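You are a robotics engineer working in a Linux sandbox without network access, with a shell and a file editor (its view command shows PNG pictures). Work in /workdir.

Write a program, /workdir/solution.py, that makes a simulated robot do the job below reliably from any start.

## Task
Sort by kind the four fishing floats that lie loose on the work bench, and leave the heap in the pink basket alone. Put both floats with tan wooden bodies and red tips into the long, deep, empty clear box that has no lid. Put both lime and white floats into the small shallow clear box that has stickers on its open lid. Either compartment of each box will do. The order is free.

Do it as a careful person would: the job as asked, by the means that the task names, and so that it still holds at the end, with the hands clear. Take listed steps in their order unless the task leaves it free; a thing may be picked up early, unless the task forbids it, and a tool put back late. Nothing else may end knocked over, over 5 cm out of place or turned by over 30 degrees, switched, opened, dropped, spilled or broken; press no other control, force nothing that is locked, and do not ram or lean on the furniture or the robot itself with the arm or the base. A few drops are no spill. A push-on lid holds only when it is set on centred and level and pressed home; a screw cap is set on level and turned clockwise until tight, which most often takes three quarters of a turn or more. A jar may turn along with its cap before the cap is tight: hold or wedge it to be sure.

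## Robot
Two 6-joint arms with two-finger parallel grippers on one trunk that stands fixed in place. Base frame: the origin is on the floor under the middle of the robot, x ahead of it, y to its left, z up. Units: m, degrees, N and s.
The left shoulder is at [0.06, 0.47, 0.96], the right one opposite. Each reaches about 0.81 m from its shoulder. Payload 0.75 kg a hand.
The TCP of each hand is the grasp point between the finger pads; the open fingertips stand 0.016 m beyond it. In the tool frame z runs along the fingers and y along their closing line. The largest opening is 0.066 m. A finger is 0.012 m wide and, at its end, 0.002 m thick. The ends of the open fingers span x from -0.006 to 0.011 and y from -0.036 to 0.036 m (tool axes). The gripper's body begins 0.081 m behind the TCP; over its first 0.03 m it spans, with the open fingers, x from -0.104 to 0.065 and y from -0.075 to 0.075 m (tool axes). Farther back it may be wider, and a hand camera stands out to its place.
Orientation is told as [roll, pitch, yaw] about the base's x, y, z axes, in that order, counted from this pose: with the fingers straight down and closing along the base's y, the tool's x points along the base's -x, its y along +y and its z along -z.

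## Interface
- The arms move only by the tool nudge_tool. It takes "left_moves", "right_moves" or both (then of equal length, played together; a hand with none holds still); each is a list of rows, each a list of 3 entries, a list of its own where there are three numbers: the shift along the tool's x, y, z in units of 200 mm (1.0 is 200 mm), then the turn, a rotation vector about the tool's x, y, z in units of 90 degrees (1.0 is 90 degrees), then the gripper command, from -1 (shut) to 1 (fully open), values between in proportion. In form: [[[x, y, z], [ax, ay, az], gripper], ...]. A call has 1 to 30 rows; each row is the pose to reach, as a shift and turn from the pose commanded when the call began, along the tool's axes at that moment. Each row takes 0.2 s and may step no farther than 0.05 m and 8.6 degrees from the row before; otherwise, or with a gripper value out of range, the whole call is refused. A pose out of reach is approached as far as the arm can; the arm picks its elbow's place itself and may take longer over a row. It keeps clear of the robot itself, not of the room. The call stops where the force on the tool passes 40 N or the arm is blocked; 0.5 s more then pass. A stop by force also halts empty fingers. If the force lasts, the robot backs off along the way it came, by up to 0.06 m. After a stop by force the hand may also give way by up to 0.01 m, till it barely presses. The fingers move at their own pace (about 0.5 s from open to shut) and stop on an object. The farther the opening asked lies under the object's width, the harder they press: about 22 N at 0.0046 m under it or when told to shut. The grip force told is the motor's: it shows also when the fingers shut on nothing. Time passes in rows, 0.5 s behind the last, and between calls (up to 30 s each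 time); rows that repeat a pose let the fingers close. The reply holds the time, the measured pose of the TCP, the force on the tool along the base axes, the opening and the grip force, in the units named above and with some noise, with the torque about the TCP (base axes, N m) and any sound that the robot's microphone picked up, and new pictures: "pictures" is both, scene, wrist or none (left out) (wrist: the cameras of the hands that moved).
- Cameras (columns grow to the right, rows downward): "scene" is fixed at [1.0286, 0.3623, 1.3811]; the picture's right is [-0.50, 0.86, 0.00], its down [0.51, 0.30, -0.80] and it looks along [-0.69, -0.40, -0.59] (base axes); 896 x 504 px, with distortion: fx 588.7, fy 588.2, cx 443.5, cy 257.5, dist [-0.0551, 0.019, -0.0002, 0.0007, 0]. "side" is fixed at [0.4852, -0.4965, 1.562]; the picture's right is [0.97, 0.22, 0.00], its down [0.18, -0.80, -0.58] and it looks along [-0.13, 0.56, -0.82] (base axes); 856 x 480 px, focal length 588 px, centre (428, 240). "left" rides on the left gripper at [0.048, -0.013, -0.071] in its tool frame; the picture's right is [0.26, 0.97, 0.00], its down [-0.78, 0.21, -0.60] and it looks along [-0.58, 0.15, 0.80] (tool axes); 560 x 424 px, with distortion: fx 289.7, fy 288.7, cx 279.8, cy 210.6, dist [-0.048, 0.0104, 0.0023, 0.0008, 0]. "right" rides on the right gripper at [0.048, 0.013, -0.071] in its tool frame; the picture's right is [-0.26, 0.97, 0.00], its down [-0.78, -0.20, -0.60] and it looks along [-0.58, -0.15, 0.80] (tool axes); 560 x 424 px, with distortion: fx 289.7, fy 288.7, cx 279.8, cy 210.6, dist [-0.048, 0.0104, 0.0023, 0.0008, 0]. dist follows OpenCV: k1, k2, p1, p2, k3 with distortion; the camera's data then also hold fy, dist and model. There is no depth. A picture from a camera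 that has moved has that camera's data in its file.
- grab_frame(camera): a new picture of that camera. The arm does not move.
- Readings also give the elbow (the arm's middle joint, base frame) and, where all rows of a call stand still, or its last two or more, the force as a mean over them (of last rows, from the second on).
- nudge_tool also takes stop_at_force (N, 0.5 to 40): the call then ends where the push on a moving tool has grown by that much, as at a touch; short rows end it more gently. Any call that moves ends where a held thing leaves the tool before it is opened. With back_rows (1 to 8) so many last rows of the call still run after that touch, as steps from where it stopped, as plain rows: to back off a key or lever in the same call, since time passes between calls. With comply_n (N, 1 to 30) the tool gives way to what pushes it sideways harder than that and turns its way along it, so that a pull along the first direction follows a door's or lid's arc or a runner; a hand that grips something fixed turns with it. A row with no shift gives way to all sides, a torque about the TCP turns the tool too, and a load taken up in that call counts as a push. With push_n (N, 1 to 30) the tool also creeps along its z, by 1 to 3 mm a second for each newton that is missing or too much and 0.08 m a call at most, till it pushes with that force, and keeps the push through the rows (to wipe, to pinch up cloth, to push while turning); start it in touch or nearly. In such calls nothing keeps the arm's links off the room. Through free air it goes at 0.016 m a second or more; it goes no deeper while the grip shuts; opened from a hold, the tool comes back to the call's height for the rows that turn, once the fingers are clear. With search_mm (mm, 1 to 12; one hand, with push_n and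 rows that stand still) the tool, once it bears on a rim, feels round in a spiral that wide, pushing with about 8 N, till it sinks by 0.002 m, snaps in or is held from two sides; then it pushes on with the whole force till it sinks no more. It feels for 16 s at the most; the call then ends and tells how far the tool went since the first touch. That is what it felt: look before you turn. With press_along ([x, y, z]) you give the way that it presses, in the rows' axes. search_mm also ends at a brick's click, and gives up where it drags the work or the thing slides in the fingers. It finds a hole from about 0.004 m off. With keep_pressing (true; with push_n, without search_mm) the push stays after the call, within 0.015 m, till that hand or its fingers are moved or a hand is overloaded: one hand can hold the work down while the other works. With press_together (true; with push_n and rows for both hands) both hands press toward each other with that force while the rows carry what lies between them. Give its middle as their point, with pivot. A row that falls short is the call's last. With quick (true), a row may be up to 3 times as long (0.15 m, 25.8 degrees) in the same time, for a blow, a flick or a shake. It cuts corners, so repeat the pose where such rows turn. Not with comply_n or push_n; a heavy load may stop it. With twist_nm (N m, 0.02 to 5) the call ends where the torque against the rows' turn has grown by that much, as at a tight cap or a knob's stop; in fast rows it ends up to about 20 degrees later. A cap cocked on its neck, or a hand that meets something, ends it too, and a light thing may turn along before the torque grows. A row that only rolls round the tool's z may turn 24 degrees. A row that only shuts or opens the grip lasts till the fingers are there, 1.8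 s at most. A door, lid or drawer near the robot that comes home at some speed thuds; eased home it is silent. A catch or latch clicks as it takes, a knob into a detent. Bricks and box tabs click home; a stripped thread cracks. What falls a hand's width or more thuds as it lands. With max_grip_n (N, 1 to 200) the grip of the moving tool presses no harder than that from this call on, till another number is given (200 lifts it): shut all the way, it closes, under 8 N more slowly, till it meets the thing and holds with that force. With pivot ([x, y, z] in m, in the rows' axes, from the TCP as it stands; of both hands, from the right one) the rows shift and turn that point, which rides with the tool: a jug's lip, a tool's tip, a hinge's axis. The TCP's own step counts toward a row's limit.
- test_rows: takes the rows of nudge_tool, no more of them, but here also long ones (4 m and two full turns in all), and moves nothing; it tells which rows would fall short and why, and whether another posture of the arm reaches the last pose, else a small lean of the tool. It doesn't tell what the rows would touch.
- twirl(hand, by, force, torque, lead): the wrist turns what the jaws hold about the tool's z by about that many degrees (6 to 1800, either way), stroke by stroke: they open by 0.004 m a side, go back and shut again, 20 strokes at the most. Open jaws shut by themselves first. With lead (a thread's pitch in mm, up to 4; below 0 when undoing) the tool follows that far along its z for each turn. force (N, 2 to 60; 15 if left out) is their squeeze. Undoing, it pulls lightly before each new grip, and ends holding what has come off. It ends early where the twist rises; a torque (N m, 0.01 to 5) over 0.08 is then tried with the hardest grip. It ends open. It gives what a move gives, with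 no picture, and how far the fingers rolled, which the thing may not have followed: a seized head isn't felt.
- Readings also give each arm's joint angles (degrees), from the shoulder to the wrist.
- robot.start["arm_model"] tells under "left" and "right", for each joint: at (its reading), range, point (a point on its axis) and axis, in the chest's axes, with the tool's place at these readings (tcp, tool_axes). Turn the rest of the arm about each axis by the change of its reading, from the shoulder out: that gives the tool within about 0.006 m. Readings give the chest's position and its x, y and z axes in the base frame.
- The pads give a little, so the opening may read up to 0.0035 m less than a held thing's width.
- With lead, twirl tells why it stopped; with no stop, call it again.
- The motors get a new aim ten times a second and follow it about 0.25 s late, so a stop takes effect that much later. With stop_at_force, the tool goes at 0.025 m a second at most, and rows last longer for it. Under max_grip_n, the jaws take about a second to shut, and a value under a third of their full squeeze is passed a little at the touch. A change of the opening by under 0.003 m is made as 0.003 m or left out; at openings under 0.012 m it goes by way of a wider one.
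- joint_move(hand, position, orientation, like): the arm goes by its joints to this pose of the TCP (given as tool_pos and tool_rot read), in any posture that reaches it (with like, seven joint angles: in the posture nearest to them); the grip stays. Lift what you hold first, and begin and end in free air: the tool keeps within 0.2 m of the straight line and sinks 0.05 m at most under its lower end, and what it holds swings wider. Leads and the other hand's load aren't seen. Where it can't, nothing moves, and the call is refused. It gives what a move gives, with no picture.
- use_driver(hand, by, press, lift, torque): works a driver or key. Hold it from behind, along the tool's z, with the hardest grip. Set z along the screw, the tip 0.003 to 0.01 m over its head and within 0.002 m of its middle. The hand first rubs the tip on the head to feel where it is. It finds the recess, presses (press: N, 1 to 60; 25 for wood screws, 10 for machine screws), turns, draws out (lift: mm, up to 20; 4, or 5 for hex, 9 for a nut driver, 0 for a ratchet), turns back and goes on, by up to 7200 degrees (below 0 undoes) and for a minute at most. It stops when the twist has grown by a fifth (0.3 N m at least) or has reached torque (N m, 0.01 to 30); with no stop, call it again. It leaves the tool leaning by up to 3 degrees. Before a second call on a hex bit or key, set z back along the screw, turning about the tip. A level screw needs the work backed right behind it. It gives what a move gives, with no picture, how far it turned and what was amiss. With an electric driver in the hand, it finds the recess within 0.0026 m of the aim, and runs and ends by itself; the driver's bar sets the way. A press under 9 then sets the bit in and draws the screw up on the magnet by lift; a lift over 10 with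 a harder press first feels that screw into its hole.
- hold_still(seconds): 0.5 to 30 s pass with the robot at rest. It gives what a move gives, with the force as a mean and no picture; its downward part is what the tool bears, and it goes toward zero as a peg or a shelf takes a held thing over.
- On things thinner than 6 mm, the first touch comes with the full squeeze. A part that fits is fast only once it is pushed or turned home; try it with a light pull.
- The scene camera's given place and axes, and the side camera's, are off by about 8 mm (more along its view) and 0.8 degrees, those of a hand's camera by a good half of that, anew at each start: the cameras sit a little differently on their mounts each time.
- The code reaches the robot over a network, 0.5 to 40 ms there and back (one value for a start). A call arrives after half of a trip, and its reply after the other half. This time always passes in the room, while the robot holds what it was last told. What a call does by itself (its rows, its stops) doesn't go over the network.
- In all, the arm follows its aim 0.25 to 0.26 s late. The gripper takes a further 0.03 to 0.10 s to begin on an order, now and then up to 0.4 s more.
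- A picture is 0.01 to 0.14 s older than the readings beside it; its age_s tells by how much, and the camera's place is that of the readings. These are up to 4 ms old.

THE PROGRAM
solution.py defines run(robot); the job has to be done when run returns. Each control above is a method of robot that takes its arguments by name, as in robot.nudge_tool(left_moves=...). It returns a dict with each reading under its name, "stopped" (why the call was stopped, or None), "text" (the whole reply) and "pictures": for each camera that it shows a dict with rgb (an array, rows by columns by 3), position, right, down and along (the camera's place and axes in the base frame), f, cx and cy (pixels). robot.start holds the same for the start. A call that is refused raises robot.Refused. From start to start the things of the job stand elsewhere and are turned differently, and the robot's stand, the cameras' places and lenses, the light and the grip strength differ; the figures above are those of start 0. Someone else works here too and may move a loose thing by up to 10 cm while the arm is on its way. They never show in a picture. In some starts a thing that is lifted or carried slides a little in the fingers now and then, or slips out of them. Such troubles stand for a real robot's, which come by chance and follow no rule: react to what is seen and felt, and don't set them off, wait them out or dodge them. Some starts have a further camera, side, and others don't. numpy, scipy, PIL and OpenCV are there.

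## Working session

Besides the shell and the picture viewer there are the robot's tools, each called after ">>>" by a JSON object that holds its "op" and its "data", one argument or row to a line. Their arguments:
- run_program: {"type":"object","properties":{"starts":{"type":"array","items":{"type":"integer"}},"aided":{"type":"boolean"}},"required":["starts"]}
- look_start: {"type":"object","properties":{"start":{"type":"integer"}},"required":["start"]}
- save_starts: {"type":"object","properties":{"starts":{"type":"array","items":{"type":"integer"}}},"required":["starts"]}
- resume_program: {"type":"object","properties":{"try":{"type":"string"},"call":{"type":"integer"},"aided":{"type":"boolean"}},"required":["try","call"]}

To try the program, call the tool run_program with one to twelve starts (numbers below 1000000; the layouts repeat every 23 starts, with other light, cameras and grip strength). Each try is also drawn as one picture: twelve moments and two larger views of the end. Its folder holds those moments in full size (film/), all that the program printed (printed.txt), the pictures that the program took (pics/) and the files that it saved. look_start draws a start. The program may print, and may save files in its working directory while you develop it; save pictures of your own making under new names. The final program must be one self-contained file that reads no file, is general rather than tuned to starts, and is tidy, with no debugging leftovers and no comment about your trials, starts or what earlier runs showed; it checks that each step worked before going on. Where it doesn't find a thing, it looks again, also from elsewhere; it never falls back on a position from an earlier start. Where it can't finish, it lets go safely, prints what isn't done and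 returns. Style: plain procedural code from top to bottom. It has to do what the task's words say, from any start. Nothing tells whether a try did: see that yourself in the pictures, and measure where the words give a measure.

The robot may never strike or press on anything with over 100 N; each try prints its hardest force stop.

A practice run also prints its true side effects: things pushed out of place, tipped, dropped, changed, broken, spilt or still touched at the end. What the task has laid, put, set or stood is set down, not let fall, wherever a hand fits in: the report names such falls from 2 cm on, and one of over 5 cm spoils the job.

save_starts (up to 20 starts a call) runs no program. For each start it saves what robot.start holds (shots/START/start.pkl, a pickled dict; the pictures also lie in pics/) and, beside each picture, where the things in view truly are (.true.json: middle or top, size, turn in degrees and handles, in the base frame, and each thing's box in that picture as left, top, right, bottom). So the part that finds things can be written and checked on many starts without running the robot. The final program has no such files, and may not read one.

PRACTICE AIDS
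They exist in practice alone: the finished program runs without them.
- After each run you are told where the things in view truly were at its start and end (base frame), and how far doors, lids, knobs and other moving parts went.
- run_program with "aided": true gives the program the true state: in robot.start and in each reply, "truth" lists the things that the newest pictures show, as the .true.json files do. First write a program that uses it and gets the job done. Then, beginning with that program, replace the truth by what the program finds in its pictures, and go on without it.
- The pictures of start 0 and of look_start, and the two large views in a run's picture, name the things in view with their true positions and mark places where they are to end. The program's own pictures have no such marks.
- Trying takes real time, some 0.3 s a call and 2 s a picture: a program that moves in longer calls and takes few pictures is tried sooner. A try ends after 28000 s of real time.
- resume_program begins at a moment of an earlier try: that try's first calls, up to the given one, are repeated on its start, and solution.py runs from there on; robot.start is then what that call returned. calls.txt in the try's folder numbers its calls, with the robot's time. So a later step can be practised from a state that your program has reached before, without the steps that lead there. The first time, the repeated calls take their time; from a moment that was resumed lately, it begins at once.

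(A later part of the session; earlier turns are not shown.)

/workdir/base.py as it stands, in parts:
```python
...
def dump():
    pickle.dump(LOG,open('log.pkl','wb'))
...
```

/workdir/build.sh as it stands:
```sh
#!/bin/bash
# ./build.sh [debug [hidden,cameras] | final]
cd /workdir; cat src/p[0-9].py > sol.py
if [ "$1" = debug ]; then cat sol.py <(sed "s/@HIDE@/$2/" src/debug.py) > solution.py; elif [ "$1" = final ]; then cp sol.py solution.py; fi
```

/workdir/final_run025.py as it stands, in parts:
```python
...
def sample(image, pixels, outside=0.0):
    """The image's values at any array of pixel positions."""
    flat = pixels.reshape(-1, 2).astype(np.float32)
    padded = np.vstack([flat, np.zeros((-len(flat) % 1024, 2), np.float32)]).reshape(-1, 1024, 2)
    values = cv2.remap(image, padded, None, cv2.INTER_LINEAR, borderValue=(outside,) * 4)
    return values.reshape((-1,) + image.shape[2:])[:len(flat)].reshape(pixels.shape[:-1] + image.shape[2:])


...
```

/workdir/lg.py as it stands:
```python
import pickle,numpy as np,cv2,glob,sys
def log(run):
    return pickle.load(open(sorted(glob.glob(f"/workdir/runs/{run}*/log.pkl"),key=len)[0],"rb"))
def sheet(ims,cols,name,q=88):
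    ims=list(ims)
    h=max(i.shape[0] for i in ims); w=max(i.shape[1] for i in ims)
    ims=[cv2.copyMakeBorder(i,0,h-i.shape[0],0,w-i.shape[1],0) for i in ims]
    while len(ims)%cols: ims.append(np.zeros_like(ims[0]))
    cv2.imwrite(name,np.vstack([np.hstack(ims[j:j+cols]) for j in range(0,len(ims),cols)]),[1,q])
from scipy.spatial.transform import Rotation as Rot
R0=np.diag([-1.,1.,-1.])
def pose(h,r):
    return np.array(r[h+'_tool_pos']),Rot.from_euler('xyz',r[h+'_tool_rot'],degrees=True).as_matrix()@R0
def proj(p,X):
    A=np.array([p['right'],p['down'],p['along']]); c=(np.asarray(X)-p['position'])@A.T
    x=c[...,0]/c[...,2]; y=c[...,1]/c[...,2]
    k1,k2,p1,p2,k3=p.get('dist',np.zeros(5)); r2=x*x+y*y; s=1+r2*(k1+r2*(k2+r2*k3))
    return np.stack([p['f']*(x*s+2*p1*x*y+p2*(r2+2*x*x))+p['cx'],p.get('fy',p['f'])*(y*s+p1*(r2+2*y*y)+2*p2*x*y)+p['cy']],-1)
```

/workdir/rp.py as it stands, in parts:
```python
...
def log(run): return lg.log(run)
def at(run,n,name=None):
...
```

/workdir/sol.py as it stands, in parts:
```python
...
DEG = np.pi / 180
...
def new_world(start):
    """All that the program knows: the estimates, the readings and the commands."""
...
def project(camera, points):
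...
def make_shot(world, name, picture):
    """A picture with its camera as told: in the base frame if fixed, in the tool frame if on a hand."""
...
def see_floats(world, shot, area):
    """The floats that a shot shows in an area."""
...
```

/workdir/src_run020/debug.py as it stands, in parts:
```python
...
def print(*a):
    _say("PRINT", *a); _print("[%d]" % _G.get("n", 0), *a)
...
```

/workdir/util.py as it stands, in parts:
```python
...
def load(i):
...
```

```bash
cd /workdir && sed -n 1,100p solution.py
```

```text
"""Sort the four loose fishing floats into their boxes.

The boxes are found by their bright rims, the floats by their colours. The rims and the hands' own
fingertips also calibrate the arms and cameras. Each float is pinched off the bench, carried low and
set down on the floor of its box; every step is checked by sight or by feel.
"""
import cv2
import numpy as np
from scipy.ndimage import gaussian_filter1d, maximum_filter, maximum_filter1d
from scipy.spatial.transform import Rotation

# ------------------------------------------------------------------ the things (metres, radians)

DEG = np.pi / 180
UP = np.array([0.0, 0.0, 1.0])
HANDS = ("left", "right")
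BENCH = 0.76                                    # height of the bench top
WORK_AREA = (0.20, 0.86, -0.48, 0.52)           # x and y limits of the bench within the arms' reach

# A box's x runs along it, with the divider across it; the open lid lies on its +y side.
BOXES = {
    "deep": {"half": np.array([0.108, 0.048]), "height": 0.062, "divider": 0.0, "lid": None},
    "shallow": {"half": np.array([0.063, 0.045]), "height": 0.030, "divider": 0.002, "lid": (0.047, 0.137)},
}
WALL = 0.002
BOX_FLOOR = 0.003
LID_FLOOR = 0.026                               # the open lid is a flat tray at this height
STICKERS = np.array([[0.0294, 0.094, 0.024], [-0.038, 0.0675, 0.024], [0.040, 0.065, 0.024]])

# Floats, in mm from the thickest place toward the antenna: radii, and the upper ends of the colours.
FLOATS = {
    "wooden": {
        "box": "deep",
        "at": [-27, -25, -20, -15, -10, -5, 0, 4, 7, 10, 12, 13.5, 27],
        "radius": [0.5, 2.4, 3.8, 4.7, 5.4, 5.9, 6.1, 6.1, 5.7, 4.5, 2.5, 1.2, 1.3],
        "bands": [(-1.5, "tan"), (4.5, "yellow"), (13.5, "red"), (18, "yellow"), (27, "red")],
    },
    "lime": {
        "box": "shallow",
        "at": [-21.5, -20, -16, -11, -6, 0, 6, 11, 14, 15.5, 29.5],
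        "radius": [0.5, 2.2, 4.2, 5.6, 6.4, 6.7, 6.1, 4.6, 2.8, 1.3, 1.4],
        "bands": [(-10.3, "white"), (15.5, "lime"), (18, "white"), (23, "lime"), (29.5, "red")],
    },
}
CHROMA = {"tan": (60, 45), "yellow": (140, 15), "red": (20, 165), "lime": (165, -18), "white": (0, 0)}  # G-B, R-G
FLOAT_RADIUS = 0.0064
FLOATS_OF_A_KIND = 2
LEAST_LIKENESS = 0.72                           # the correlation at which a patch of colour is taken for a float

# ------------------------------------------------------------------ the robot

JOINTS = [0, 1, 3, 4, 5, 6]                     # the readings that belong to real joints
FINGERS_DOWN = np.diag([-1.0, 1.0, -1.0])
FULL_OPENING = 0.066
WRIST_TO_TCP = 0.2
WRIST_REACH = 0.594                             # farthest the wrist is sent from the shoulder
EASY_REACH = 0.57                               # beyond it, friction blurs the motion and reads as a great force
PAD = np.array([0.004, 0.0, 0.011])             # where a float is pinched, in the tool frame
# Cross-sections of a finger: tool z, least and greatest x, inner and outer y beyond half the opening.
FINGER = np.array([
    [0.016, -0.001, 0.009, -0.001, 0.002],
    [0.003, -0.006, 0.012, 0.000, 0.008],
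    [-0.017, -0.012, 0.017, 0.002, 0.017],
    [-0.037, -0.021, 0.024, 0.004, 0.026],
    [-0.052, -0.028, 0.029, 0.005, 0.028],
    [-0.081, -0.022, 0.022, 0.006, 0.028],
])
# Bars across the gripper's underside, as tool x, z and half length: rail, hand camera, second housing.
BODY_BARS = [(-0.022, -0.081, 0.076), (0.0, -0.081, 0.076), (0.022, -0.081, 0.076),
             (0.031, -0.077, 0.016), (0.039, -0.074, 0.024), (0.047, -0.069, 0.024), (0.055, -0.065, 0.024),
             (0.065, -0.076, 0.024), (-0.04, -0.11, 0.02), (-0.055, -0.092, 0.026), (-0.073, -0.092, 0.026),
             (-0.091, -0.092, 0.026), (-0.11, -0.092, 0.026)]
BODY = np.array([(x, y, z) for x, z, half in BODY_BARS for y in np.linspace(-half, half, 2 + int(half / 0.008))])
# The slab that the arms stand on.
STAND = np.array([[-0.3, -0.7, 0.0], [0.2, 0.7, 0.835]])
# A finger's outline in its hand's camera: far root, far tip, near tip, near root.
FINGER_OUTLINE = np.array([[-14.0, 2.5, -26.4], [0.1, -1.3, 13.8], [9.5, -0.8, 15.1], [16.1, 12.3, -16.5]]) / 1000

# How far the command must lead each joint to turn it backward and forward, and what a metre of reach adds.
LEAD = np.array([[-0.15, 0.12, -0.74, -0.1, -0.22, -0.19], [0.15, 0.72, -0.02, 0.1, 0.18, 0.19]]) * DEG
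LEAD_PER_METRE = np.array([[0, -5.5, 0, 0, 0, 0], [0, -2.0, 0, 0, 0, 0]]) * DEG
GRIP_FORCE = 14
LETTING_GO = 0.021                              # the opening at which a float is let go
HANDOVER_COST = 7                               # in the planner's units, as is the next
TOO_AWKWARD = 30
TRAVEL_HEIGHT = BENCH + 0.11                    # of the TCP, clear of both boxes
PARKING = {"left": np.array([0.33, 0.42, 1.0]), "right": np.array([0.31, -0.40, 1.0])}
# Places on the bench that each hand looks at when something is missing.
LOOKOUTS = {"left": [(0.58, 0.16), (0.40, 0.10), (0.50, 0.33), (0.70, 0.30)],
            "right": [(0.50, -0.12), (0.34, -0.04), (0.42, -0.28), (0.64, -0.20)]}
ROUNDS = 24                                     # of looking for a float and moving it
PATIENCE = 3                                    # after so many setbacks running, all is measured anew

# ------------------------------------------------------------------ the unknowns and how well they are known

MOUNT_SPREAD = np.r_[[0.0035] * 3, [0.5 * DEG] * 3]     # a hand camera's shift and turn
# An arm's joint offsets, the shift of its foot, and its camera's mount.
ARM_SPREAD = np.r_[[0.9 * DEG] * 3, [3.5 * DEG] * 3, 0.01, 0.01, 0.006, MOUNT_SPREAD]
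CAMERA_SPREAD = np.r_[[0.007] * 3, [0.7 * DEG] * 3]
BOX_SPREAD = np.array([0.05, 0.05, 20 * DEG])
```

```bash
cd /workdir && sed -n 363,424p solution.py; sed -n 728,897p solution.py; sed -n 1390,1444p solution.py
```

```text
def make_shot(world, name, picture):
    """A picture with its camera as told: in the base frame if fixed, in the tool frame if on a hand."""
    rgb = picture["rgb"].astype(np.float32)
    grey = cv2.GaussianBlur(rgb.mean(2), (0, 0), 0.6)
    told = Rotation.from_matrix(np.array([picture["right"], picture["down"], picture["along"]]).T)
    camera = {
        "position": np.array(picture["position"], float),
        "axes": told.as_matrix(),
        "focal": np.array([picture["f"], picture.get("fy", picture["f"])]),
        "centre": np.array([picture["cx"], picture["cy"]]),
        "dist": np.array(picture.get("dist", np.zeros(5)), float),
    }
    shot = {
        "name": name,
        "camera": camera,
        "grey": grey + np.maximum(grey - 170, 0) ** 2 / 25,    # stretched near white, where glare flattens it
        "chroma": np.dstack([rgb[..., 1] - rgb[..., 2], rgb[..., 0] - rgb[..., 1]]),
        "clear": np.ones(rgb.shape[:2], np.float32),
    }
    if name in HANDS:
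        shot["camera"] = seen_from(camera, *read_pose(world["reading"], name))
        shot["joints"] = read_joints(world, name)
        shot["opening"] = world["reading"][name + "_width"]
    return shot


def mounted_camera(world, shot, x):
    """A shot's camera, corrected for how it sits on its mount."""
    return displaced(shot["camera"], x[world["slot"][shot["name"]][-6:]])


def camera_of(world, shot, x=None):
    """A shot's camera in the base frame, with all corrections."""
    x = world["x"] if x is None else x
    camera = mounted_camera(world, shot, x)
    if shot["name"] in HANDS:
        tcp, axes = pose_at(world, shot["name"], shot["joints"], x)
        camera = dict(camera, position=tcp + axes @ camera["position"], axes=axes @ camera["axes"])
    return displaced(camera, x[world["slot"]["play"]])


def mask_fingers(world, shot):
    """Mark what the hand's own fingers hide in its picture."""
    camera = mounted_camera(world, shot, world["x"])
    for section in (np.linspace(0.016, -0.02, 5), np.linspace(-0.02, -0.037, 4), np.linspace(-0.037, -0.08, 12)):
        for finger in finger_points(shot["opening"], section):
            local = (finger - camera["position"]) @ camera["axes"]
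            local = local[local[:, 2] > 0.004]
            pixels = local[:, :2] / local[:, 2:] * camera["focal"] + camera["centre"]
            cv2.fillConvexPoly(shot["clear"], cv2.convexHull(pixels.astype(np.int32)), 0)


def plan_view(camera, area, height, cell):
    """A level grid over an area, and the pixels that show it."""
    xs, ys = np.arange(area[0], area[1], cell), np.arange(area[2], area[3], cell)
    grid = np.stack(np.broadcast_arrays(xs[None, :], ys[:, None], height), -1)
    return grid, project(camera, grid)


def around(point, radius):
    return point[0] - radius, point[0] + radius, point[1] - radius, point[1] + radius

# ------------------------------------------------------------------ finding the floats

def float_pattern(kind):
    """Spots on and beside a float: along, across and toward the viewer (m), and their chroma."""
    shape = FLOATS[kind]
    spots, colours = [], []
    for at in np.arange(shape["at"][0] - 5, shape["at"][-1] + 5, 2.0):
        on = shape["at"][0] < at < shape["at"][-1]
        radius = np.interp(at, shape["at"], shape["radius"]) if on else 0.0
        colour = CHROMA[next(name for end, name in shape["bands"] if at < end)] if on else (0, 0)
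        for share in (-0.72, 0, 0.72) if radius > 2.5 else (0,):
            spots.append((at, share * radius, np.sqrt(1 - share ** 2) * radius))
            colours.append(colour)
        for gap in (1.8, 4.5):
            spots += [(at, radius + gap, 0), (at, -radius - gap, 0)]
            colours += [(0, 0), (0, 0)]
    return np.array(spots) / 1000, np.array(colours, np.float32)


def float_likeness(shot, camera, kind, centres, directions):
    """For each pose tried, how well a float's colours correlate with the picture, and how strong they are."""
    spots, colours = float_pattern(kind)
    across = unit(np.cross(camera["position"] - centres, directions))
    frames = np.stack([directions, across, np.cross(directions, across)], 1)
    pixels = project(camera, centres[:, None] + spots @ frames)
    weight = (sample(shot["clear"], pixels) > 0.99)[..., None].astype(np.float32)
    count = weight.sum(1, keepdims=True) + 1e-6
    seen = sample(shot["chroma"], pixels)
    seen = (seen - (seen * weight).sum(1, keepdims=True) / count) * weight
    wanted = (colours - (colours * weight).sum(1, keepdims=True) / count) * weight
    product, power = (seen * wanted).sum((1, 2)), (wanted ** 2).sum((1, 2)) + 1e-6
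    shown = power / ((colours - colours.mean(0)) ** 2).sum()
    likeness = product / np.sqrt(power * ((seen ** 2).sum((1, 2)) + 1e-6))
    return likeness * np.minimum(1, 0.4 + shown) * (0.9 + 0.1 * np.minimum(shown, 1)), product / power


def refine(world, score, tries, spread, rounds, strains=6, brood=15, shrink=0.65):
    """Random search: the best tries (rows of parameters) are each bred with ever smaller changes."""
    scores = score(tries)
    order = np.argsort(-scores)[:strains]
    tries, scores = tries[order], scores[order]
    for k in range(rounds):
        young = tries[:, None] + world["rng"].normal(size=(len(tries), brood, len(spread))) * spread * shrink ** k
        marks = score(young.reshape(-1, len(spread))).reshape(len(tries), brood)
        better = marks.max(1) > scores
        tries[better] = young[np.arange(len(tries)), marks.argmax(1)][better]
        scores = np.maximum(scores, marks.max(1))
    order = np.argsort(-scores)
    return tries[order], scores[order]


def fit_lying_float(world, shot, camera, kind, spot):
    """The float of a kind that best explains a patch of colour at spot, lying level at its height."""
    def likeness(tries):
        middles = np.c_[tries[:, :2], np.full(len(tries), spot[2])]
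        return float_likeness(shot, camera, kind, middles, level(tries[:, 2]))

    grid = np.meshgrid(np.arange(0, 360, 20) * DEG, [-0.007, -0.002, 0.003, 0.009], [-0.0035, 0, 0.0035])
    yaws, along, across = (values.ravel() for values in grid)
    centres = spot + along[:, None] * level(yaws) + across[:, None] * level(yaws + 90 * DEG)
    tries = np.c_[centres[:, :2], yaws]
    rough = likeness(tries)[0]
    if rough.max() < 0.4:
        return {"likeness": rough.max()}
    turned = np.cos(tries[:, 2] - tries[rough.argmax(), 2]) < 0
    tries = np.vstack([tries[side][np.argsort(-rough[side])[:3]] for side in (turned, ~turned)])
    tries, scores = refine(world, lambda t: likeness(t)[0], tries, np.array([0.002, 0.002, 8 * DEG]), 7, 6, 24)
    best, score = tries[0], float(scores[0])
    return {"kind": kind, "centre": np.r_[best[:2], spot[2]], "yaw": best[2], "likeness": score,
            "strength": float(likeness(best[None])[1][0])}


def masked(shot, camera, one):
    """A shot without what a float covers in it."""
    clear = shot["clear"].copy()
    middles, sizes = float_balls(one["kind"], one["centre"], level(one["yaw"]))
    scale = camera["focal"][0] / np.linalg.norm(one["centre"] - camera["position"])
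    pixels = np.rint(project(camera, middles)).astype(int).tolist()
    for a, b, size in zip(pixels, pixels[1:], (sizes[1:] + sizes[:-1]) / 2):
        cv2.line(clear, a, b, 0, max(1, round(2 * size * scale)))
    return dict(shot, clear=clear)


def fit_patch(world, shot, camera, spot):
    """The float that explains a patch of colour, or the two that do if they lie side by side."""
    def fit(view, spots):
        return max((fit_lying_float(world, view, camera, kind, at) for kind in FLOATS for at in spots),
                   key=lambda one: one["likeness"])

    single = fit(shot, [spot])
    if single["likeness"] < 0.5:
        return []
    aside = 2 * FLOAT_RADIUS * level(single["yaw"] + 90 * DEG)
    pair = [single, fit(masked(shot, camera, single), [single["centre"] + aside, single["centre"] - aside])]
    for _ in range(3):
        if pair[1]["likeness"] > 0.5:
            pair = [pair[1], fit(masked(shot, camera, pair[1]), [pair[0]["centre"]])]
    if min(one["likeness"] for one in pair) > max(single["likeness"] - 0.03, LEAST_LIKENESS):
        weaker, stronger = sorted(one["strength"] for one in pair)
        if weaker > 0.5 * stronger and gap_between(*pair) > -0.004:
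            return pair
    return [single]


def higher_up(camera, point, rise):
    """The point that a camera sees in the same direction, this much higher."""
    sight = point - camera["position"]
    return point + sight * rise / sight[2]


def explain_patch(world, shot, camera, spot):
    """The floats that explain a patch of colour: on the bench, in a box, or on the lid if that doesn't dim them."""
    floats = fit_patch(world, shot, camera, spot)
    for one in floats:
        if box_holding(world, higher_up(camera, one["centre"], BOX_FLOOR)):
            one["centre"] = higher_up(camera, one["centre"], BOX_FLOOR)
    if is_over_lid(world, higher_up(camera, spot, LID_FLOOR)):
        rival = max((one["likeness"] for one in floats), default=0)
        upper = fit_patch(world, shot, camera, higher_up(camera, spot, LID_FLOOR))
        if any(one["strength"] > 0.45 and one["likeness"] > rival - 0.02 for one in upper):
            floats = upper
    return [one for one in floats if one["likeness"] > LEAST_LIKENESS and one["strength"] > 0.12]


def see_floats(world, shot, area):
    """The floats that a shot shows in an area."""
    camera = camera_of(world, shot)
    grid, pixels = plan_view(camera, area, BENCH + FLOAT_RADIUS, 0.002)
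    colour = sample(shot["chroma"], pixels).sum(2) * sample(shot["clear"], pixels)
    patch = cv2.GaussianBlur(colour, (0, 0), 1.5) - cv2.GaussianBlur(colour, (0, 0), 6)
    peaks = np.argwhere((patch == maximum_filter(patch, 9)) & (patch > 10))
    floats = []
    for j, i in sorted(peaks, key=lambda peak: -patch[tuple(peak)])[:40]:
        if all(np.linalg.norm(grid[j, i] - one["centre"]) > 0.01 for one in floats):
            floats += explain_patch(world, shot, camera, grid[j, i])
    for one in floats:
        sight = one["centre"] - camera["position"]
        one["blur"] = sight @ sight / abs(sight[2]) / camera["focal"][0] / one["likeness"] ** 4
    return distinct(floats, 0.009)


def distinct(floats, apart):
    """The floats, without second and less sharp sightings of the same one."""
    kept = []
    for one in sorted(floats, key=lambda f: f["blur"]):
        if all(np.linalg.norm(one["centre"] - other["centre"]) > apart and gap_between(one, other) > -0.005
               for other in kept):
            kept.append(one)
    return kept


def see_held_float(world, shot, held):
    """How the float lies in the fingers now, in the tool frame; None if the picture doesn't tell."""
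    camera = mounted_camera(world, shot, world["x"])
    unmasked = dict(shot, clear=np.ones_like(shot["clear"]))

    def poses(tries):
        centres = np.c_[tries[:, 0], np.zeros(len(tries)), tries[:, 1]]
        return centres, unit(np.c_[np.cos(tries[:, 2]), tries[:, 3], np.sin(tries[:, 2])])

    def score(tries):
        strain = (((tries - expected) / [0.02, 0.008, 20 * DEG, 0.4]) ** 2).sum(1)
        return float_likeness(unmasked, camera, held["kind"], *poses(tries))[0] - 0.05 * strain

    expected = np.array([held["centre"][0], held["centre"][2], np.arctan2(held["axis"][2], held["axis"][0]), 0])
    spread = np.array([0.005, 0.002, 15 * DEG, 0.05])
    tries, scores = refine(world, score, expected + world["rng"].normal(size=(400, 4)) * spread, spread / 2, 7, 4, 30)
    centres, directions = poses(tries)
    return dict(held, centre=centres[0], axis=directions[0], likeness=scores[0]) if scores[0] > 0.6 else None

def is_home(world, one):
    return box_holding(world, one["centre"]) == FLOATS[one["kind"]]["box"]


def remoteness(world, one):
    """How far a float lies from the arm that serves its box."""
    hand = nearest_hand(world, box_pose(world, FLOATS[one["kind"]]["box"])[0])
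    return np.linalg.norm(one["centre"] - shoulder(world, hand))


def note_floats(world, shot, area):
    """The floats that a shot shows in an area; they replace earlier sightings at the same places."""
    seen = see_floats(world, shot, area)
    world["floats"] = seen + [old for old in world["floats"]
                              if all(np.linalg.norm(old["centre"] - new["centre"]) > 0.018 for new in seen)]
    return seen


def count_in_box(robot, world, kind, wanted):
    """How many floats of a kind lie in their box; while they are too few, it looks from up to three sides."""
    box, most = FLOATS[kind]["box"], 0
    hand = nearest_hand(world, box_pose(world, box)[0])
    for spin in (0, 60 * DEG, -60 * DEG):
        go_to_view(robot, world, hand, box_pose(world, box)[0], spin, 0.09, 0.2)
        shot = digest(world, take_shot(robot, world, hand))
        seen = note_floats(world, shot, around(box_pose(world, box)[0], 0.2))
        if box in shot["boxes"]:
            most = max(most, sum(one["kind"] == kind and is_home(world, one) for one in seen))
        if most >= wanted:
            break
    world["sorted"][kind] = most
    return most


def find_strays(robot, world):
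    """The floats that aren't in their boxes yet, the easiest first; none only when all are counted there."""
    if len(world["calibrated"]) < len(HANDS):
        find_boxes(robot, world, fixed_shots(robot, world))
        for hand in HANDS:
            calibrate(robot, world, hand)
    shots = fixed_shots(robot, world)
    seen = distinct([one for shot in shots for one in see_floats(world, digest(world, shot), WORK_AREA)], 0.016)
    seen = [one for one in seen if all(np.linalg.norm(one["centre"] - at) > 0.015 for at in world["phantoms"])]
    world["floats"] = distinct(seen + [one for one in world["floats"] if is_home(world, one)], 0.016)
    if all(is_home(world, one) for one in world["floats"]):
        if min(count_in_box(robot, world, kind, FLOATS_OF_A_KIND) for kind in FLOATS) >= FLOATS_OF_A_KIND:
            return []
    views = shots_from_all_round(robot, world, HANDS)
    while all(is_home(world, one) for one in world["floats"]):
        shot = next(views, None)
        if shot is None:
            raise Setback("a float can't be found")
        note_floats(world, digest(world, shot), WORK_AREA)
    return sorted((one for one in world["floats"] if not is_home(world, one)), key=lambda one: remoteness(world, one))
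```

```bash
cd /workdir && cat > t51.py <<'E'
import json,sys,pickle,cv2,numpy as np
import sol as S
from sol import DEG
st=pickle.load(open('shots/0/start.pkl','rb')) if True else None
w=S.new_world(st)
ims=[]
for k in sys.argv[1:]:
    p=json.load(open(f'runs/027_start150/pics/{k}.json')); p['rgb']=cv2.imread(f'runs/027_start150/pics/{k}.png')[...,::-1].copy()
    shot=S.make_shot(w,'scene',p); cam=shot['camera']
    for dz in (-0.015,0,0.015):
        c=dict(cam,position=cam['position']+[0,0,dz]); shot['camera']=c
        S.LEAST_LIKENESS=0.5
        print(k,dz,[(f['kind'],S.project(c,f['centre']).round().tolist(),round(f['likeness'],2),round(f['strength'],2)) for f in S.see_floats(w,shot,S.WORK_AREA)])
p=cv2.imread('runs/027_start150/pics/120_right.png')
print(p[143,276:306,::-1].tolist())
cv2.imwrite('view_150_zoom.png',cv2.resize(p[105:195,250:330],None,fx=7,fy=7,interpolation=cv2.INTER_NEAREST))
E
ls shots | head -3; python3 t51.py 120_right 179_right 182_right
```

```text
0
1
10
120_right -0.015 [('lime', [85.0, 159.0], 0.92, 0.85), ('lime', [290.0, 145.0], 0.84, 0.36), ('wooden', [235.0, 327.0], 0.8, 0.14), ('wooden', [341.0, 345.0], 0.83, 0.48)]
120_right 0 [('lime', [86.0, 159.0], 0.96, 0.95), ('lime', [291.0, 146.0], 0.73, 0.42), ('wooden', [236.0, 327.0], 0.82, 0.16), ('wooden', [341.0, 345.0], 0.84, 0.51)]
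120_right 0.015 [('lime', [85.0, 158.0], 0.95, 1.0), ('lime', [292.0, 147.0], 0.66, 0.39), ('wooden', [236.0, 327.0], 0.81, 0.16), ('wooden', [340.0, 345.0], 0.82, 0.52)]
179_right -0.015 [('lime', [288.0, 142.0], 0.92, 0.39), ('lime', [84.0, 157.0], 0.92, 0.78), ('wooden', [235.0, 324.0], 0.83, 0.17)]
179_right 0 [('lime', [84.0, 156.0], 0.97, 0.91), ('lime', [289.0, 143.0], 0.84, 0.42), ('wooden', [236.0, 324.0], 0.85, 0.18), ('wooden', [245.0, 334.0], 0.81, 0.12)]
179_right 0.015 [('lime', [84.0, 156.0], 0.96, 0.93), ('lime', [290.0, 144.0], 0.76, 0.42), ('wooden', [236.0, 324.0], 0.84, 0.19), ('wooden', [245.0, 334.0], 0.8, 0.12)]
182_right -0.015 [('lime', [275.0, 131.0], 0.94, 0.44), ('wooden', [224.0, 394.0], 0.59, 0.15)]
182_right 0 [('lime', [276.0, 135.0], 0.85, 0.52)]
182_right 0.015 [('lime', [279.0, 139.0], 0.74, 0.55)]
[[81, 79, 70], [80, 80, 70], [79, 81, 68], [76, 79, 62], [77, 82, 50], [105, 116, 49], [159, 178, 55], [205, 225, 53], [237, 252, 60], [249, 254, 75], [252, 253, 105], [255, 255, 138], [254, 255, 163], [255, 255, 184], [255, 255, 205], [255, 253, 227], [255, 254, 245], [254, 252, 249], [255, 253, 247], [255, 253, 236], [252, 253, 220], [252, 253, 201], [250, 251, 183], [255, 255, 181], [191, 193, 131], [143, 145, 107], [142, 143, 120], [139, 141, 123], [140, 140, 124], [139, 137, 123]]
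```

View /workdir/view_150_zoom.png

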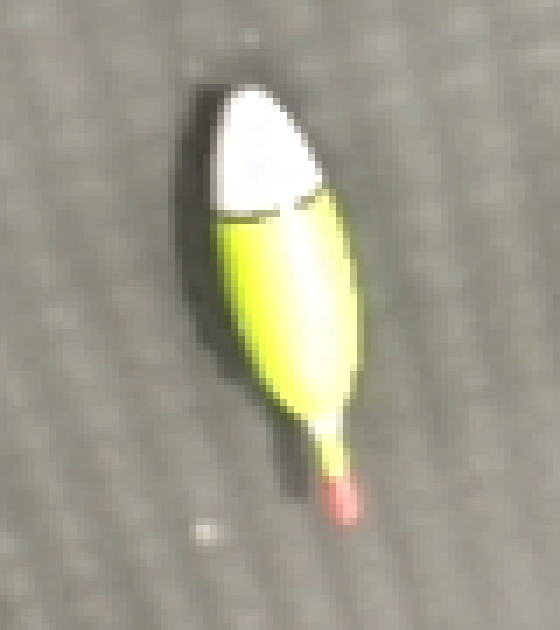

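```bash
cd /workdir && cp -r src src_run025 && cp final_run025.py sol_old.py && python3 - <<'E'
import glob
def sub(a,b):
    f=[g for g in glob.glob('src/p*.py') if a in open(g).read()]; assert len(f)==1,a
    s=open(f[0]).read(); assert s.count(a)==1; open(f[0],'w').write(s.replace(a,b))
sub('''        "clear": np.ones(rgb.shape[:2], np.float32),
''','''        "glare": ((rgb[..., 1] > 243) & (rgb[..., 2] > 150)).astype(np.float32),
        "clear": np.ones(rgb.shape[:2], np.float32),
''')
sub('''    weight = (sample(shot["clear"], pixels) > 0.99)[..., None].astype(np.float32)
''','''    bleached = (sample(shot["glare"], pixels) > 0.5) & colours.any(1)       # a highlight hides the colour under it
    weight = ((sample(shot["clear"], pixels) > 0.99) & ~bleached)[..., None].astype(np.float32)
''')
E
./build.sh; python3 t51.py 120_right 179_right 182_right; nproc; free -g | head -2; ls -d runs/*/log.pkl | tr '\n' ' '
```

```text
120_right -0.015 [('lime', [85.0, 160.0], 0.93, 0.89), ('lime', [292.0, 145.0], 0.83, 0.6), ('wooden', [235.0, 327.0], 0.83, 0.15), ('wooden', [341.0, 345.0], 0.83, 0.49), ('wooden', [18.0, 389.0], 0.61, 0.13)]
120_right 0 [('lime', [85.0, 159.0], 0.96, 0.96), ('lime', [291.0, 145.0], 0.73, 0.73), ('wooden', [236.0, 327.0], 0.83, 0.14), ('wooden', [341.0, 345.0], 0.85, 0.52)]
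120_right 0.015 [('lime', [85.0, 158.0], 0.95, 1.01), ('lime', [291.0, 150.0], 0.71, 0.52), ('wooden', [236.0, 327.0], 0.81, 0.15), ('wooden', [340.0, 345.0], 0.84, 0.54)]
179_right -0.015 [('lime', [288.0, 142.0], 0.92, 0.39), ('lime', [84.0, 157.0], 0.92, 0.78), ('wooden', [235.0, 324.0], 0.82, 0.17)]
179_right 0 [('lime', [84.0, 156.0], 0.97, 0.91), ('lime', [289.0, 143.0], 0.84, 0.42), ('wooden', [236.0, 324.0], 0.85, 0.18), ('wooden', [245.0, 334.0], 0.81, 0.12)]
179_right 0.015 [('lime', [84.0, 156.0], 0.96, 0.93), ('lime', [290.0, 144.0], 0.76, 0.42), ('wooden', [237.0, 324.0], 0.84, 0.19), ('wooden', [245.0, 334.0], 0.82, 0.13)]
182_right -0.015 [('lime', [275.0, 128.0], 0.89, 0.65), ('wooden', [221.0, 393.0], 0.57, 0.14)]
182_right 0 [('lime', [280.0, 134.0], 0.88, 0.83)]
182_right 0.015 [('lime', [281.0, 139.0], 0.73, 0.74)]
[[81, 79, 70], [80, 80, 70], [79, 81, 68], [76, 79, 62], [77, 82, 50], [105, 116, 49], [159, 178, 55], [205, 225, 53], [237, 252, 60], [249, 254, 75], [252, 253, 105], [255, 255, 138], [254, 255, 163], [255, 255, 184], [255, 255, 205], [255, 253, 227], [255, 254, 245], [254, 252, 249], [255, 253, 247], [255, 253, 236], [252, 253, 220], [252, 253, 201], [250, 251, 183], [255, 255, 181], [191, 193, 131], [143, 145, 107], [142, 143, 120], [139, 141, 123], [140, 140, 124], [139, 137, 123]]
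2
               total        used        free      shared  buff/cache   available
Mem:               3           0           3           0           0           3
runs/003_start0/log.pkl runs/005_start0/log.pkl runs/008_start1/log.pkl runs/008_start2/log.pkl runs/008_start3/log.pkl runs/009_start10/log.pkl runs/009_start11/log.pkl runs/009_start4/log.pkl runs/009_start5/log.pkl runs/009_start6/log.pkl runs/009_start7/log.pkl runs/009_start8/log.pkl runs/009_start9/log.pkl runs/010_start13/log.pkl runs/010_start15/log.pkl runs/010_start19/log.pkl runs/010_start21/log.pkl runs/010_start22/log.pkl runs/011_start12/log.pkl runs/011_start14/log.pkl runs/011_start16/log.pkl runs/011_start18/log.pkl runs/011_start20/log.pkl runs/011_start30/log.pkl runs/011_start32/log.pkl runs/011_start33/log.pkl runs/012_start20/log.pkl runs/012_start24/log.pkl runs/012_start26/log.pkl runs/012_start27/log.pkl runs/012_start28/log.pkl runs/012_start29/log.pkl runs/012_start31/log.pkl runs/012_start43/log.pkl runs/013_start20/log.pkl runs/013_start23/log.pkl runs/013_start25/log.pkl runs/013_start34/log.pkl runs/013_start35/log.pkl runs/013_start36/log.pkl runs/014_start20/log.pkl runs/014_start34/log.pkl runs/014_start37/log.pkl runs/014_start38/log.pkl runs/014_start39/log.pkl runs/014_start43/log.pkl runs/017_start109/log.pkl runs/017_start113/log.pkl runs/018_start46/log.pkl runs/018_start47/log.pkl runs/018_start48/log.pkl runs/018_start49/log.pkl runs/018_start50/log.pkl runs/018_start52/log.pkl runs/018_start53/log.pkl runs/019_start51/log.pkl runs/019_start54/log.pkl runs/019_start56/log.pkl runs/019_start57/log.pkl runs/019_start63/log.pkl runs/019_start67/log.pkl runs/021_start121/log.pkl 
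```

```bash
cd /workdir && cp sol.py sol_mask.py && rm -r src && cp -r src_run025 src && python3 - <<'E'
import glob
def sub(a,b):
    f=[g for g in glob.glob('src/p*.py') if a in open(g).read()]; assert len(f)==1,a
    s=open(f[0]).read(); assert s.count(a)==1; open(f[0],'w').write(s.replace(a,b))
sub('''def make_shot(world, name, picture):
''','''def chroma_of(rgb):
    """G-B and R-G; a highlight that bleaches the middle of a coloured thing takes the colour round it."""
    chroma = np.dstack([rgb[..., 1] - rgb[..., 2], rgb[..., 0] - rgb[..., 1]])
    filled = cv2.morphologyEx(chroma, cv2.MORPH_CLOSE, cv2.getStructuringElement(cv2.MORPH_ELLIPSE, (25, 25)))
    return np.where(rgb[..., :2].max(2, keepdims=True) > 243, filled, chroma)


def make_shot(world, name, picture):
''')
sub('''"chroma": np.dstack([rgb[..., 1] - rgb[..., 2], rgb[..., 0] - rgb[..., 1]]),''','''"chroma": chroma_of(rgb),''')
E
./build.sh; python3 t51.py 120_right 179_right 182_right
./build.sh debug
```

```text
120_right -0.015 [('lime', [289.0, 145.0], 0.91, 0.42), ('lime', [85.0, 158.0], 0.91, 0.94), ('wooden', [341.0, 345.0], 0.82, 0.48), ('wooden', [235.0, 327.0], 0.75, 0.13)]
120_right 0 [('lime', [85.0, 159.0], 0.95, 1.07), ('lime', [290.0, 146.0], 0.84, 0.45), ('wooden', [341.0, 345.0], 0.84, 0.52), ('wooden', [236.0, 327.0], 0.78, 0.14)]
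120_right 0.015 [('lime', [85.0, 158.0], 0.95, 1.1), ('lime', [292.0, 147.0], 0.77, 0.47), ('wooden', [236.0, 327.0], 0.79, 0.15), ('wooden', [340.0, 345.0], 0.84, 0.53)]
179_right -0.015 [('lime', [288.0, 142.0], 0.92, 0.39), ('lime', [84.0, 157.0], 0.92, 0.8), ('wooden', [236.0, 324.0], 0.83, 0.17)]
179_right 0 [('lime', [84.0, 156.0], 0.97, 0.91), ('lime', [289.0, 142.0], 0.84, 0.41), ('wooden', [236.0, 324.0], 0.85, 0.18), ('wooden', [245.0, 333.0], 0.81, 0.12)]
179_right 0.015 [('lime', [84.0, 156.0], 0.96, 0.94), ('lime', [290.0, 144.0], 0.76, 0.42), ('wooden', [236.0, 324.0], 0.84, 0.19), ('wooden', [245.0, 334.0], 0.8, 0.12)]
182_right -0.015 [('lime', [276.0, 131.0], 0.93, 0.57), ('wooden', [224.0, 394.0], 0.59, 0.15)]
182_right 0 [('lime', [276.0, 134.0], 0.91, 0.66)]
182_right 0.015 [('lime', [279.0, 138.0], 0.81, 0.68)]
[[81, 79, 70], [80, 80, 70], [79, 81, 68], [76, 79, 62], [77, 82, 50], [105, 116, 49], [159, 178, 55], [205, 225, 53], [237, 252, 60], [249, 254, 75], [252, 253, 105], [255, 255, 138], [254, 255, 163], [255, 255, 184], [255, 255, 205], [255, 253, 227], [255, 254, 245], [254, 252, 249], [255, 253, 247], [255, 253, 236], [252, 253, 220], [252, 253, 201], [250, 251, 183], [255, 255, 181], [191, 193, 131], [143, 145, 107], [142, 143, 120], [139, 141, 123], [140, 140, 124], [139, 137, 123]]
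```

>>> {"op": "run_program", "data": {
  "starts": [150],
  "aided": true
}}

```text
start 150: the program ran to its end; ended at 350 s after 177 calls; force stops 0; side effects: none; picture: runs/028_start150/film.png
truly, at the start (base frame, m): wooden float middle [0.592, 0.21, 0.766], turned -21.0 degrees; deep sorting box middle [0.638, 0.108, 0.791], turned 41.0 degrees; wooden float middle [0.532, 0.195, 0.766], turned 90.0 degrees; large lime float middle [0.368, 0.001, 0.767], turned 43.0 degrees; labelled sorting box middle [0.456, -0.175, 0.775], turned -77.0 degrees; large lime float middle [0.277, -0.011, 0.767], turned -137.0 degrees; labelled sorting box lid middle [0.545, -0.153, 0.785], turned to 179.5 degrees (shut 0.0, open 182.0)
truly, at the end (base frame, m): wooden float middle [0.602, 0.056, 0.769], turned -46.0 degrees; deep sorting box middle [0.638, 0.107, 0.791], turned 41.0 degrees; wooden float middle [0.617, 0.067, 0.769], turned 133.0 degrees; large lime float middle [0.458, -0.204, 0.77], turned 15.0 degrees; labelled sorting box middle [0.456, -0.175, 0.775], turned -77.0 degrees; large lime float middle [0.441, -0.141, 0.77], turned -162.0 degrees; dish cloth middle [0.474, -0.575, 0.801], its own corners [[0.465, -0.41, 0.801], [0.312, -0.577, 0.802], [0.481, -0.733, 0.801], [0.634, -0.565, 0.801]], 100% lying open; labelled sorting box lid middle [0.545, -0.153, 0.785], turned to 179.5 degrees (shut 0.0, open 182.0); test glass middle [0.707, -0.311, 0.822], turned -135.0 degrees
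truly, parts that move: labelled sorting box lid turns from 0 (shut) to 182 (open) degrees: 179.5 at the start, 179.5 to 179.5 on the way, 179.5 at the end; scale tare button slides from 0 (shut) to 2 (open) mm: -0 at the start, -0 to -0 on the way, -0 at the end; swivel box lid turns from 0 (shut) to 182 (open) degrees: -0 at the start, -0 to -0 on the way, -0 at the end
[56] a lime float is set down in the shallow box
[95] a wooden float is set down in the deep box
[130] a lime float is set down in the shallow box
[168] a wooden float is set down in the deep box
[177] sorted: 2 of 2 wooden floats in the deep box, 2 of 2 lime floats in the shallow box
```

```bash
cd /workdir && cp final_run025.py solution.py; grep see_floats runs/028_start150/trace.txt | cut -c1-200
```

```text
[ 24  55.3] see_floats scene wooden [590.6 210.2 766.4] 338 L0.89 S0.6 | wooden [530.  194.9 766.4] 91 L0.87 S0.5 | lime [361.6  -3.3 766.4] 44 L0.87 S0.6 | lime [275.7 -10.6 766.4] 224 L0.83 S0.5 (1.
[ 24  55.3] see_floats side lime [360.5   0.6 766.4] 44 L0.88 S0.6 | lime [275.7  -6.5 766.4] 220 L0.87 S0.6 | wooden [588.6 212.9 766.4] -16 L0.79 S0.4 | wooden [528.8 196.6 766.4] 90 L0.78 S0.5 (1.2
[ 26  73.8] see_floats right lime [277.5  -8.9 766.4] 221 L0.88 S0.5 | lime [362.   -1.5 766.4] 42 L0.86 S0.5 (1.2s)
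[ 28  78.6] see_floats right lime [277.5  -9.  766.4] 221 L0.87 S0.5 (0.4s)
[ 56 116.4] see_floats right lime [ 439.8 -140.4  769.4] 197 L0.92 S0.6 (1.3s)
[ 59 120.8] see_floats scene wooden [588.9 211.4 766.4] 338 L0.89 S0.6 | wooden [528.2 196.  766.4] 91 L0.87 S0.5 | lime [359.9  -1.8 766.4] 44 L0.87 S0.6 | lime [ 440.1 -141.3  769.4] 197 L0.84 S0.5 
[ 59 120.8] see_floats side lime [ 439.7 -138.2  769.4] 199 L0.88 S0.6 | lime [359.5   0.3 766.4] 43 L0.89 S0.6 | wooden [588.2 211.9 766.4] -17 L0.79 S0.4 | wooden [528.6 195.6 766.4] 91 L0.78 S0.5 (
[ 61 136.3] see_floats left wooden [529.1 194.6 766.4] 89 L0.90 S0.9 | wooden [589.  210.  766.4] 338 L0.88 S0.8 (0.7s)
[ 63 143.0] see_floats left wooden [529.4 194.4 766.4] 88 L0.93 S1.0 | wooden [588.9 209.8 766.4] 339 L0.86 S0.9 (0.2s)
[ 95 184.4] see_floats left wooden [589.7 210.5 766.4] 339 L0.88 S0.8 | wooden [615.   67.1 769.4] 138 L0.88 S0.7 (1.0s)
[ 98 189.9] see_floats scene wooden [588.  210.3 766.4] 338 L0.89 S0.6 | wooden [613.3  67.  769.4] 139 L0.87 S0.5 | lime [359.4  -2.7 766.4] 44 L0.87 S0.6 | lime [ 439.6 -142.2  769.4] 197 L0.85 S0.5
[ 98 189.9] see_floats side lime [ 439.6 -139.1  769.4] 198 L0.88 S0.6 | lime [359.1  -0.7 766.4] 44 L0.89 S0.6 | wooden [613.4  68.7 769.4] 139 L0.77 S0.2 | wooden [587.4 211.1 766.4] -16 L0.80 S0.4 
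[100 211.1] see_floats right lime [ 439.1 -140.   769.4] 200 L0.97 S1.0 | lime [360.6  -2.4 766.4] 44 L0.83 S0.4 (1.2s)
[102 216.0] see_floats right lime [361.6  -2.6 766.4] 44 L0.85 S0.5 (0.5s)
[130 253.8] see_floats right lime [ 449.3 -205.4  769.4] 16 L0.90 S0.5 | lime [ 438.9 -140.7  769.4] 196 L0.91 S0.5 (1.9s)
[133 259.0] see_floats scene wooden [587.6 210.5 766.4] 337 L0.89 S0.6 | wooden [613.   66.9 769.4] 139 L0.87 S0.5 | lime [ 449.2 -206.4  769.4] 13 L0.89 S0.6 | lime [ 439.2 -141.9  769.4] 197 L0.85 S
[133 259.0] see_floats side lime [ 449.2 -204.   769.4] 15 L0.90 S0.6 | lime [ 439.1 -139.2  769.4] 198 L0.88 S0.6 | wooden [613.2  68.8 769.4] 139 L0.78 S0.2 | wooden [587.1 211.1 766.4] 344 L0.80 S0
[135 272.4] see_floats left wooden [589.5 209.8 766.4] 338 L0.86 S0.8 (0.4s)
[137 276.7] see_floats left wooden [588.2 211.  766.4] 338 L0.90 S0.9 (0.3s)
[168 317.6] see_floats left wooden [614.5  67.1 769.4] 133 L0.87 S0.7 | wooden [599.2  56.7 769.4] 313 L0.84 S0.6 (2.1s)
[171 324.2] see_floats scene wooden [613.2  66.6 769.4] 134 L0.86 S0.5 | wooden [597.5  56.8 769.4] 311 L0.86 S0.5 | lime [ 449.2 -206.5  769.4] 13 L0.89 S0.6 | lime [ 439.2 -142.1  769.4] 197 L0.85 S
[171 324.2] see_floats side lime [ 449.3 -204.   769.4] 15 L0.90 S0.6 | lime [ 438.8 -139.1  769.4] 198 L0.88 S0.6 | wooden [598.2  58.  769.4] 316 L0.77 S0.3 | wooden [613.9  68.7 769.4] 135 L0.76 S0
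[173 336.5] see_floats left wooden [614.1  66.8 769.4] 132 L0.89 S0.7 | wooden [599.   56.4 769.4] 313 L0.85 S0.6 (2.3s)
[176 346.1] see_floats right lime [ 449.4 -205.6  769.4] 16 L0.90 S0.6 | lime [ 439.1 -140.9  769.4] 196 L0.91 S0.6 (1.1s)
```

```bash
cd /workdir && cat > t52.py <<'E'
import sys,time,pickle,cv2,numpy as np
import rp,lg,sol as S,sol_old as O
from sol import DEG
from scipy.optimize import linear_sum_assignment as lsa
cv2.setNumThreads(1)
lg.log=lambda run: pickle.load(open(f'/workdir/runs/{run}/log.pkl','rb'))
out=[]
for run in sys.argv[2:]:
    L=rp.log(run)
    if not L[0][2].get('truth'): continue
    for n,(name,kw,r,s) in enumerate(L[:200]):
        if name!='grab_frame' or len(s['calibrated'])<2 or any(s['held'].values()): continue
        w,shot,im=rp.at(run,n); cam=shot['name']
        T=[t for t in r.get('truth') or [] if 'float' in t['name']]
        for gain in (1.0,1.35):
            p=dict(r['pictures'][cam],rgb=np.clip(im[...,::-1]*gain,0,255).astype(np.uint8))
            for M in (O,S):
                sh=M.make_shot(w,cam,p); sh['clear']=shot['clear']; w['rng']=np.random.default_rng(0)
                a=M.see_floats(w,sh,S.WORK_AREA)
                C=np.array([[np.hypot(*(f['centre'][:2]-t['centre'][:2]))+(('lime' in t['name'])!=(f['kind']=='lime')) for t in T] for f in a]).reshape(len(a),len(T))
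                i,j=lsa(np.minimum(C,.03)); ok=C[i,j]<0.028
                out.append(dict(run=run,n=n,cam=cam,gain=gain,M=M.__name__,T=len(T),hit={int(q):(a[p_]['likeness'],a[p_]['centre'],np.cos(a[p_]['yaw']-T[q]['yaw']*DEG)) for p_,q in zip(i[ok],j[ok])},bad=[f for q,f in enumerate(a) if q not in i[ok]]))
    pickle.dump(out,open(sys.argv[1],'wb')); print(run,flush=True)
E
cat > t53.py <<'E'
import pickle,numpy as np
R=pickle.load(open('b52a.pkl','rb'))+pickle.load(open('b52b.pkl','rb'))
for gain in (1.0,1.35):
  for hand in (True,False):
    Z={M:[r for r in R if r['gain']==gain and r['M']==M and (r['cam'] in('left','right'))==hand] for M in('sol_old','sol')}
    for M,z in Z.items():
        Ls=[h[0] for r in z for h in r['hit'].values()]
        print(gain,'hand ' if hand else 'fixed',M.ljust(8),'pics',len(z),'true',sum(r['T'] for r in z),'hit',len(Ls),'false',sum(len(r['bad']) for r in z),'flips',sum(h[2]<.8 for r in z for h in r['hit'].values()),'L5/50',np.percentile(Ls,[5,50]).round(3))
    d=[np.linalg.norm(a['hit'][k][1]-b['hit'][k][1])*1000 for a,b in zip(*Z.values()) for k in a['hit'] if k in b['hit']]
    print('   shift mm',np.percentile(d,[50,95,99,100]).round(1))
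    for a,b in zip(*Z.values()):
        if len(b['bad'])>len(a['bad']): print('   newfalse',b['run'],b['n'],b['cam'],[(f['kind'],f['centre'].round(3).tolist(),round(f['likeness'],2),round(f['strength'],2)) for f in b['bad']])
E
export OMP_NUM_THREADS=1 OPENBLAS_NUM_THREADS=1
python3 t52.py b52a.pkl 028_start150 011_start12 011_start14 011_start16 011_start18 011_start30 011_start32 011_start33 014_start34 014_start37 018_start46 018_start47 019_start51 > b52a.txt 2>&1 &
python3 t52.py b52b.pkl 012_start20 012_start24 012_start26 012_start27 012_start28 012_start29 012_start31 012_start43 014_start38 014_start39 018_start48 018_start49 019_start57 > b52b.txt 2>&1 &
wait; cat b52a.txt b52b.txt | tr '\n' ' '; python3 t53.py
```

```text
Still running in the background as job /tmp/bash_jobs.1000/21127554275e (pid 3798).
```

```bash
cd /workdir && cat b52a.txt b52b.txt | tr '\n' ' '
```

```text
028_start150 011_start12 011_start14 011_start16 011_start18 011_start30 011_start32 012_start20 012_start24 012_start26 012_start27 012_start28 012_start29 012_start31 012_start43 014_start38 
```

```bash
cat /tmp/bash_jobs.1000/21127554275e/stdout /tmp/bash_jobs.1000/21127554275e/stderr | cut -c1-220
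```

```text
028_start150 011_start12 011_start14 011_start16 011_start18 011_start30 011_start32 011_start33 014_start34 014_start37 018_start46 018_start47 019_start51 012_start20 012_start24 012_start26 012_start27 012_start28 012
1.0 hand  sol      pics 399 true 1596 hit 874 false 2 flips 7 L5/50 [0.774 0.9  ]
   shift mm [0.1 0.6 1.2 2.6]
1.0 fixed sol_old  pics 213 true 852 hit 774 false 0 flips 0 L5/50 [0.766 0.867]
1.0 fixed sol      pics 213 true 852 hit 763 false 0 flips 0 L5/50 [0.766 0.866]
   shift mm [0.1 0.3 0.7 1.6]
1.35 hand  sol_old  pics 399 true 1596 hit 815 false 9 flips 13 L5/50 [0.758 0.874]
1.35 hand  sol      pics 399 true 1596 hit 812 false 3 flips 10 L5/50 [0.766 0.88 ]
   shift mm [ 0.3  1.2  2.5 13. ]
   newfalse 011_start30 174 right [('lime', [0.375, 0.069, 0.766], 0.76, 0.23)]
   newfalse 014_start39 118 right [('lime', [0.647, 0.242, 0.766], 0.75, 0.33)]
1.35 fixed sol_old  pics 213 true 852 hit 742 false 10 flips 1 L5/50 [0.74  0.837]
1.35 fixed sol      pics 213 true 852 hit 755 false 1 flips 1 L5/50 [0.752 0.85 ]
   shift mm [ 0.2  0.9  2.5 20.4]
   newfalse 018_start48 172 scene [('lime', [0.584, 0.053, 0.769], 0.74, 0.18)]
```

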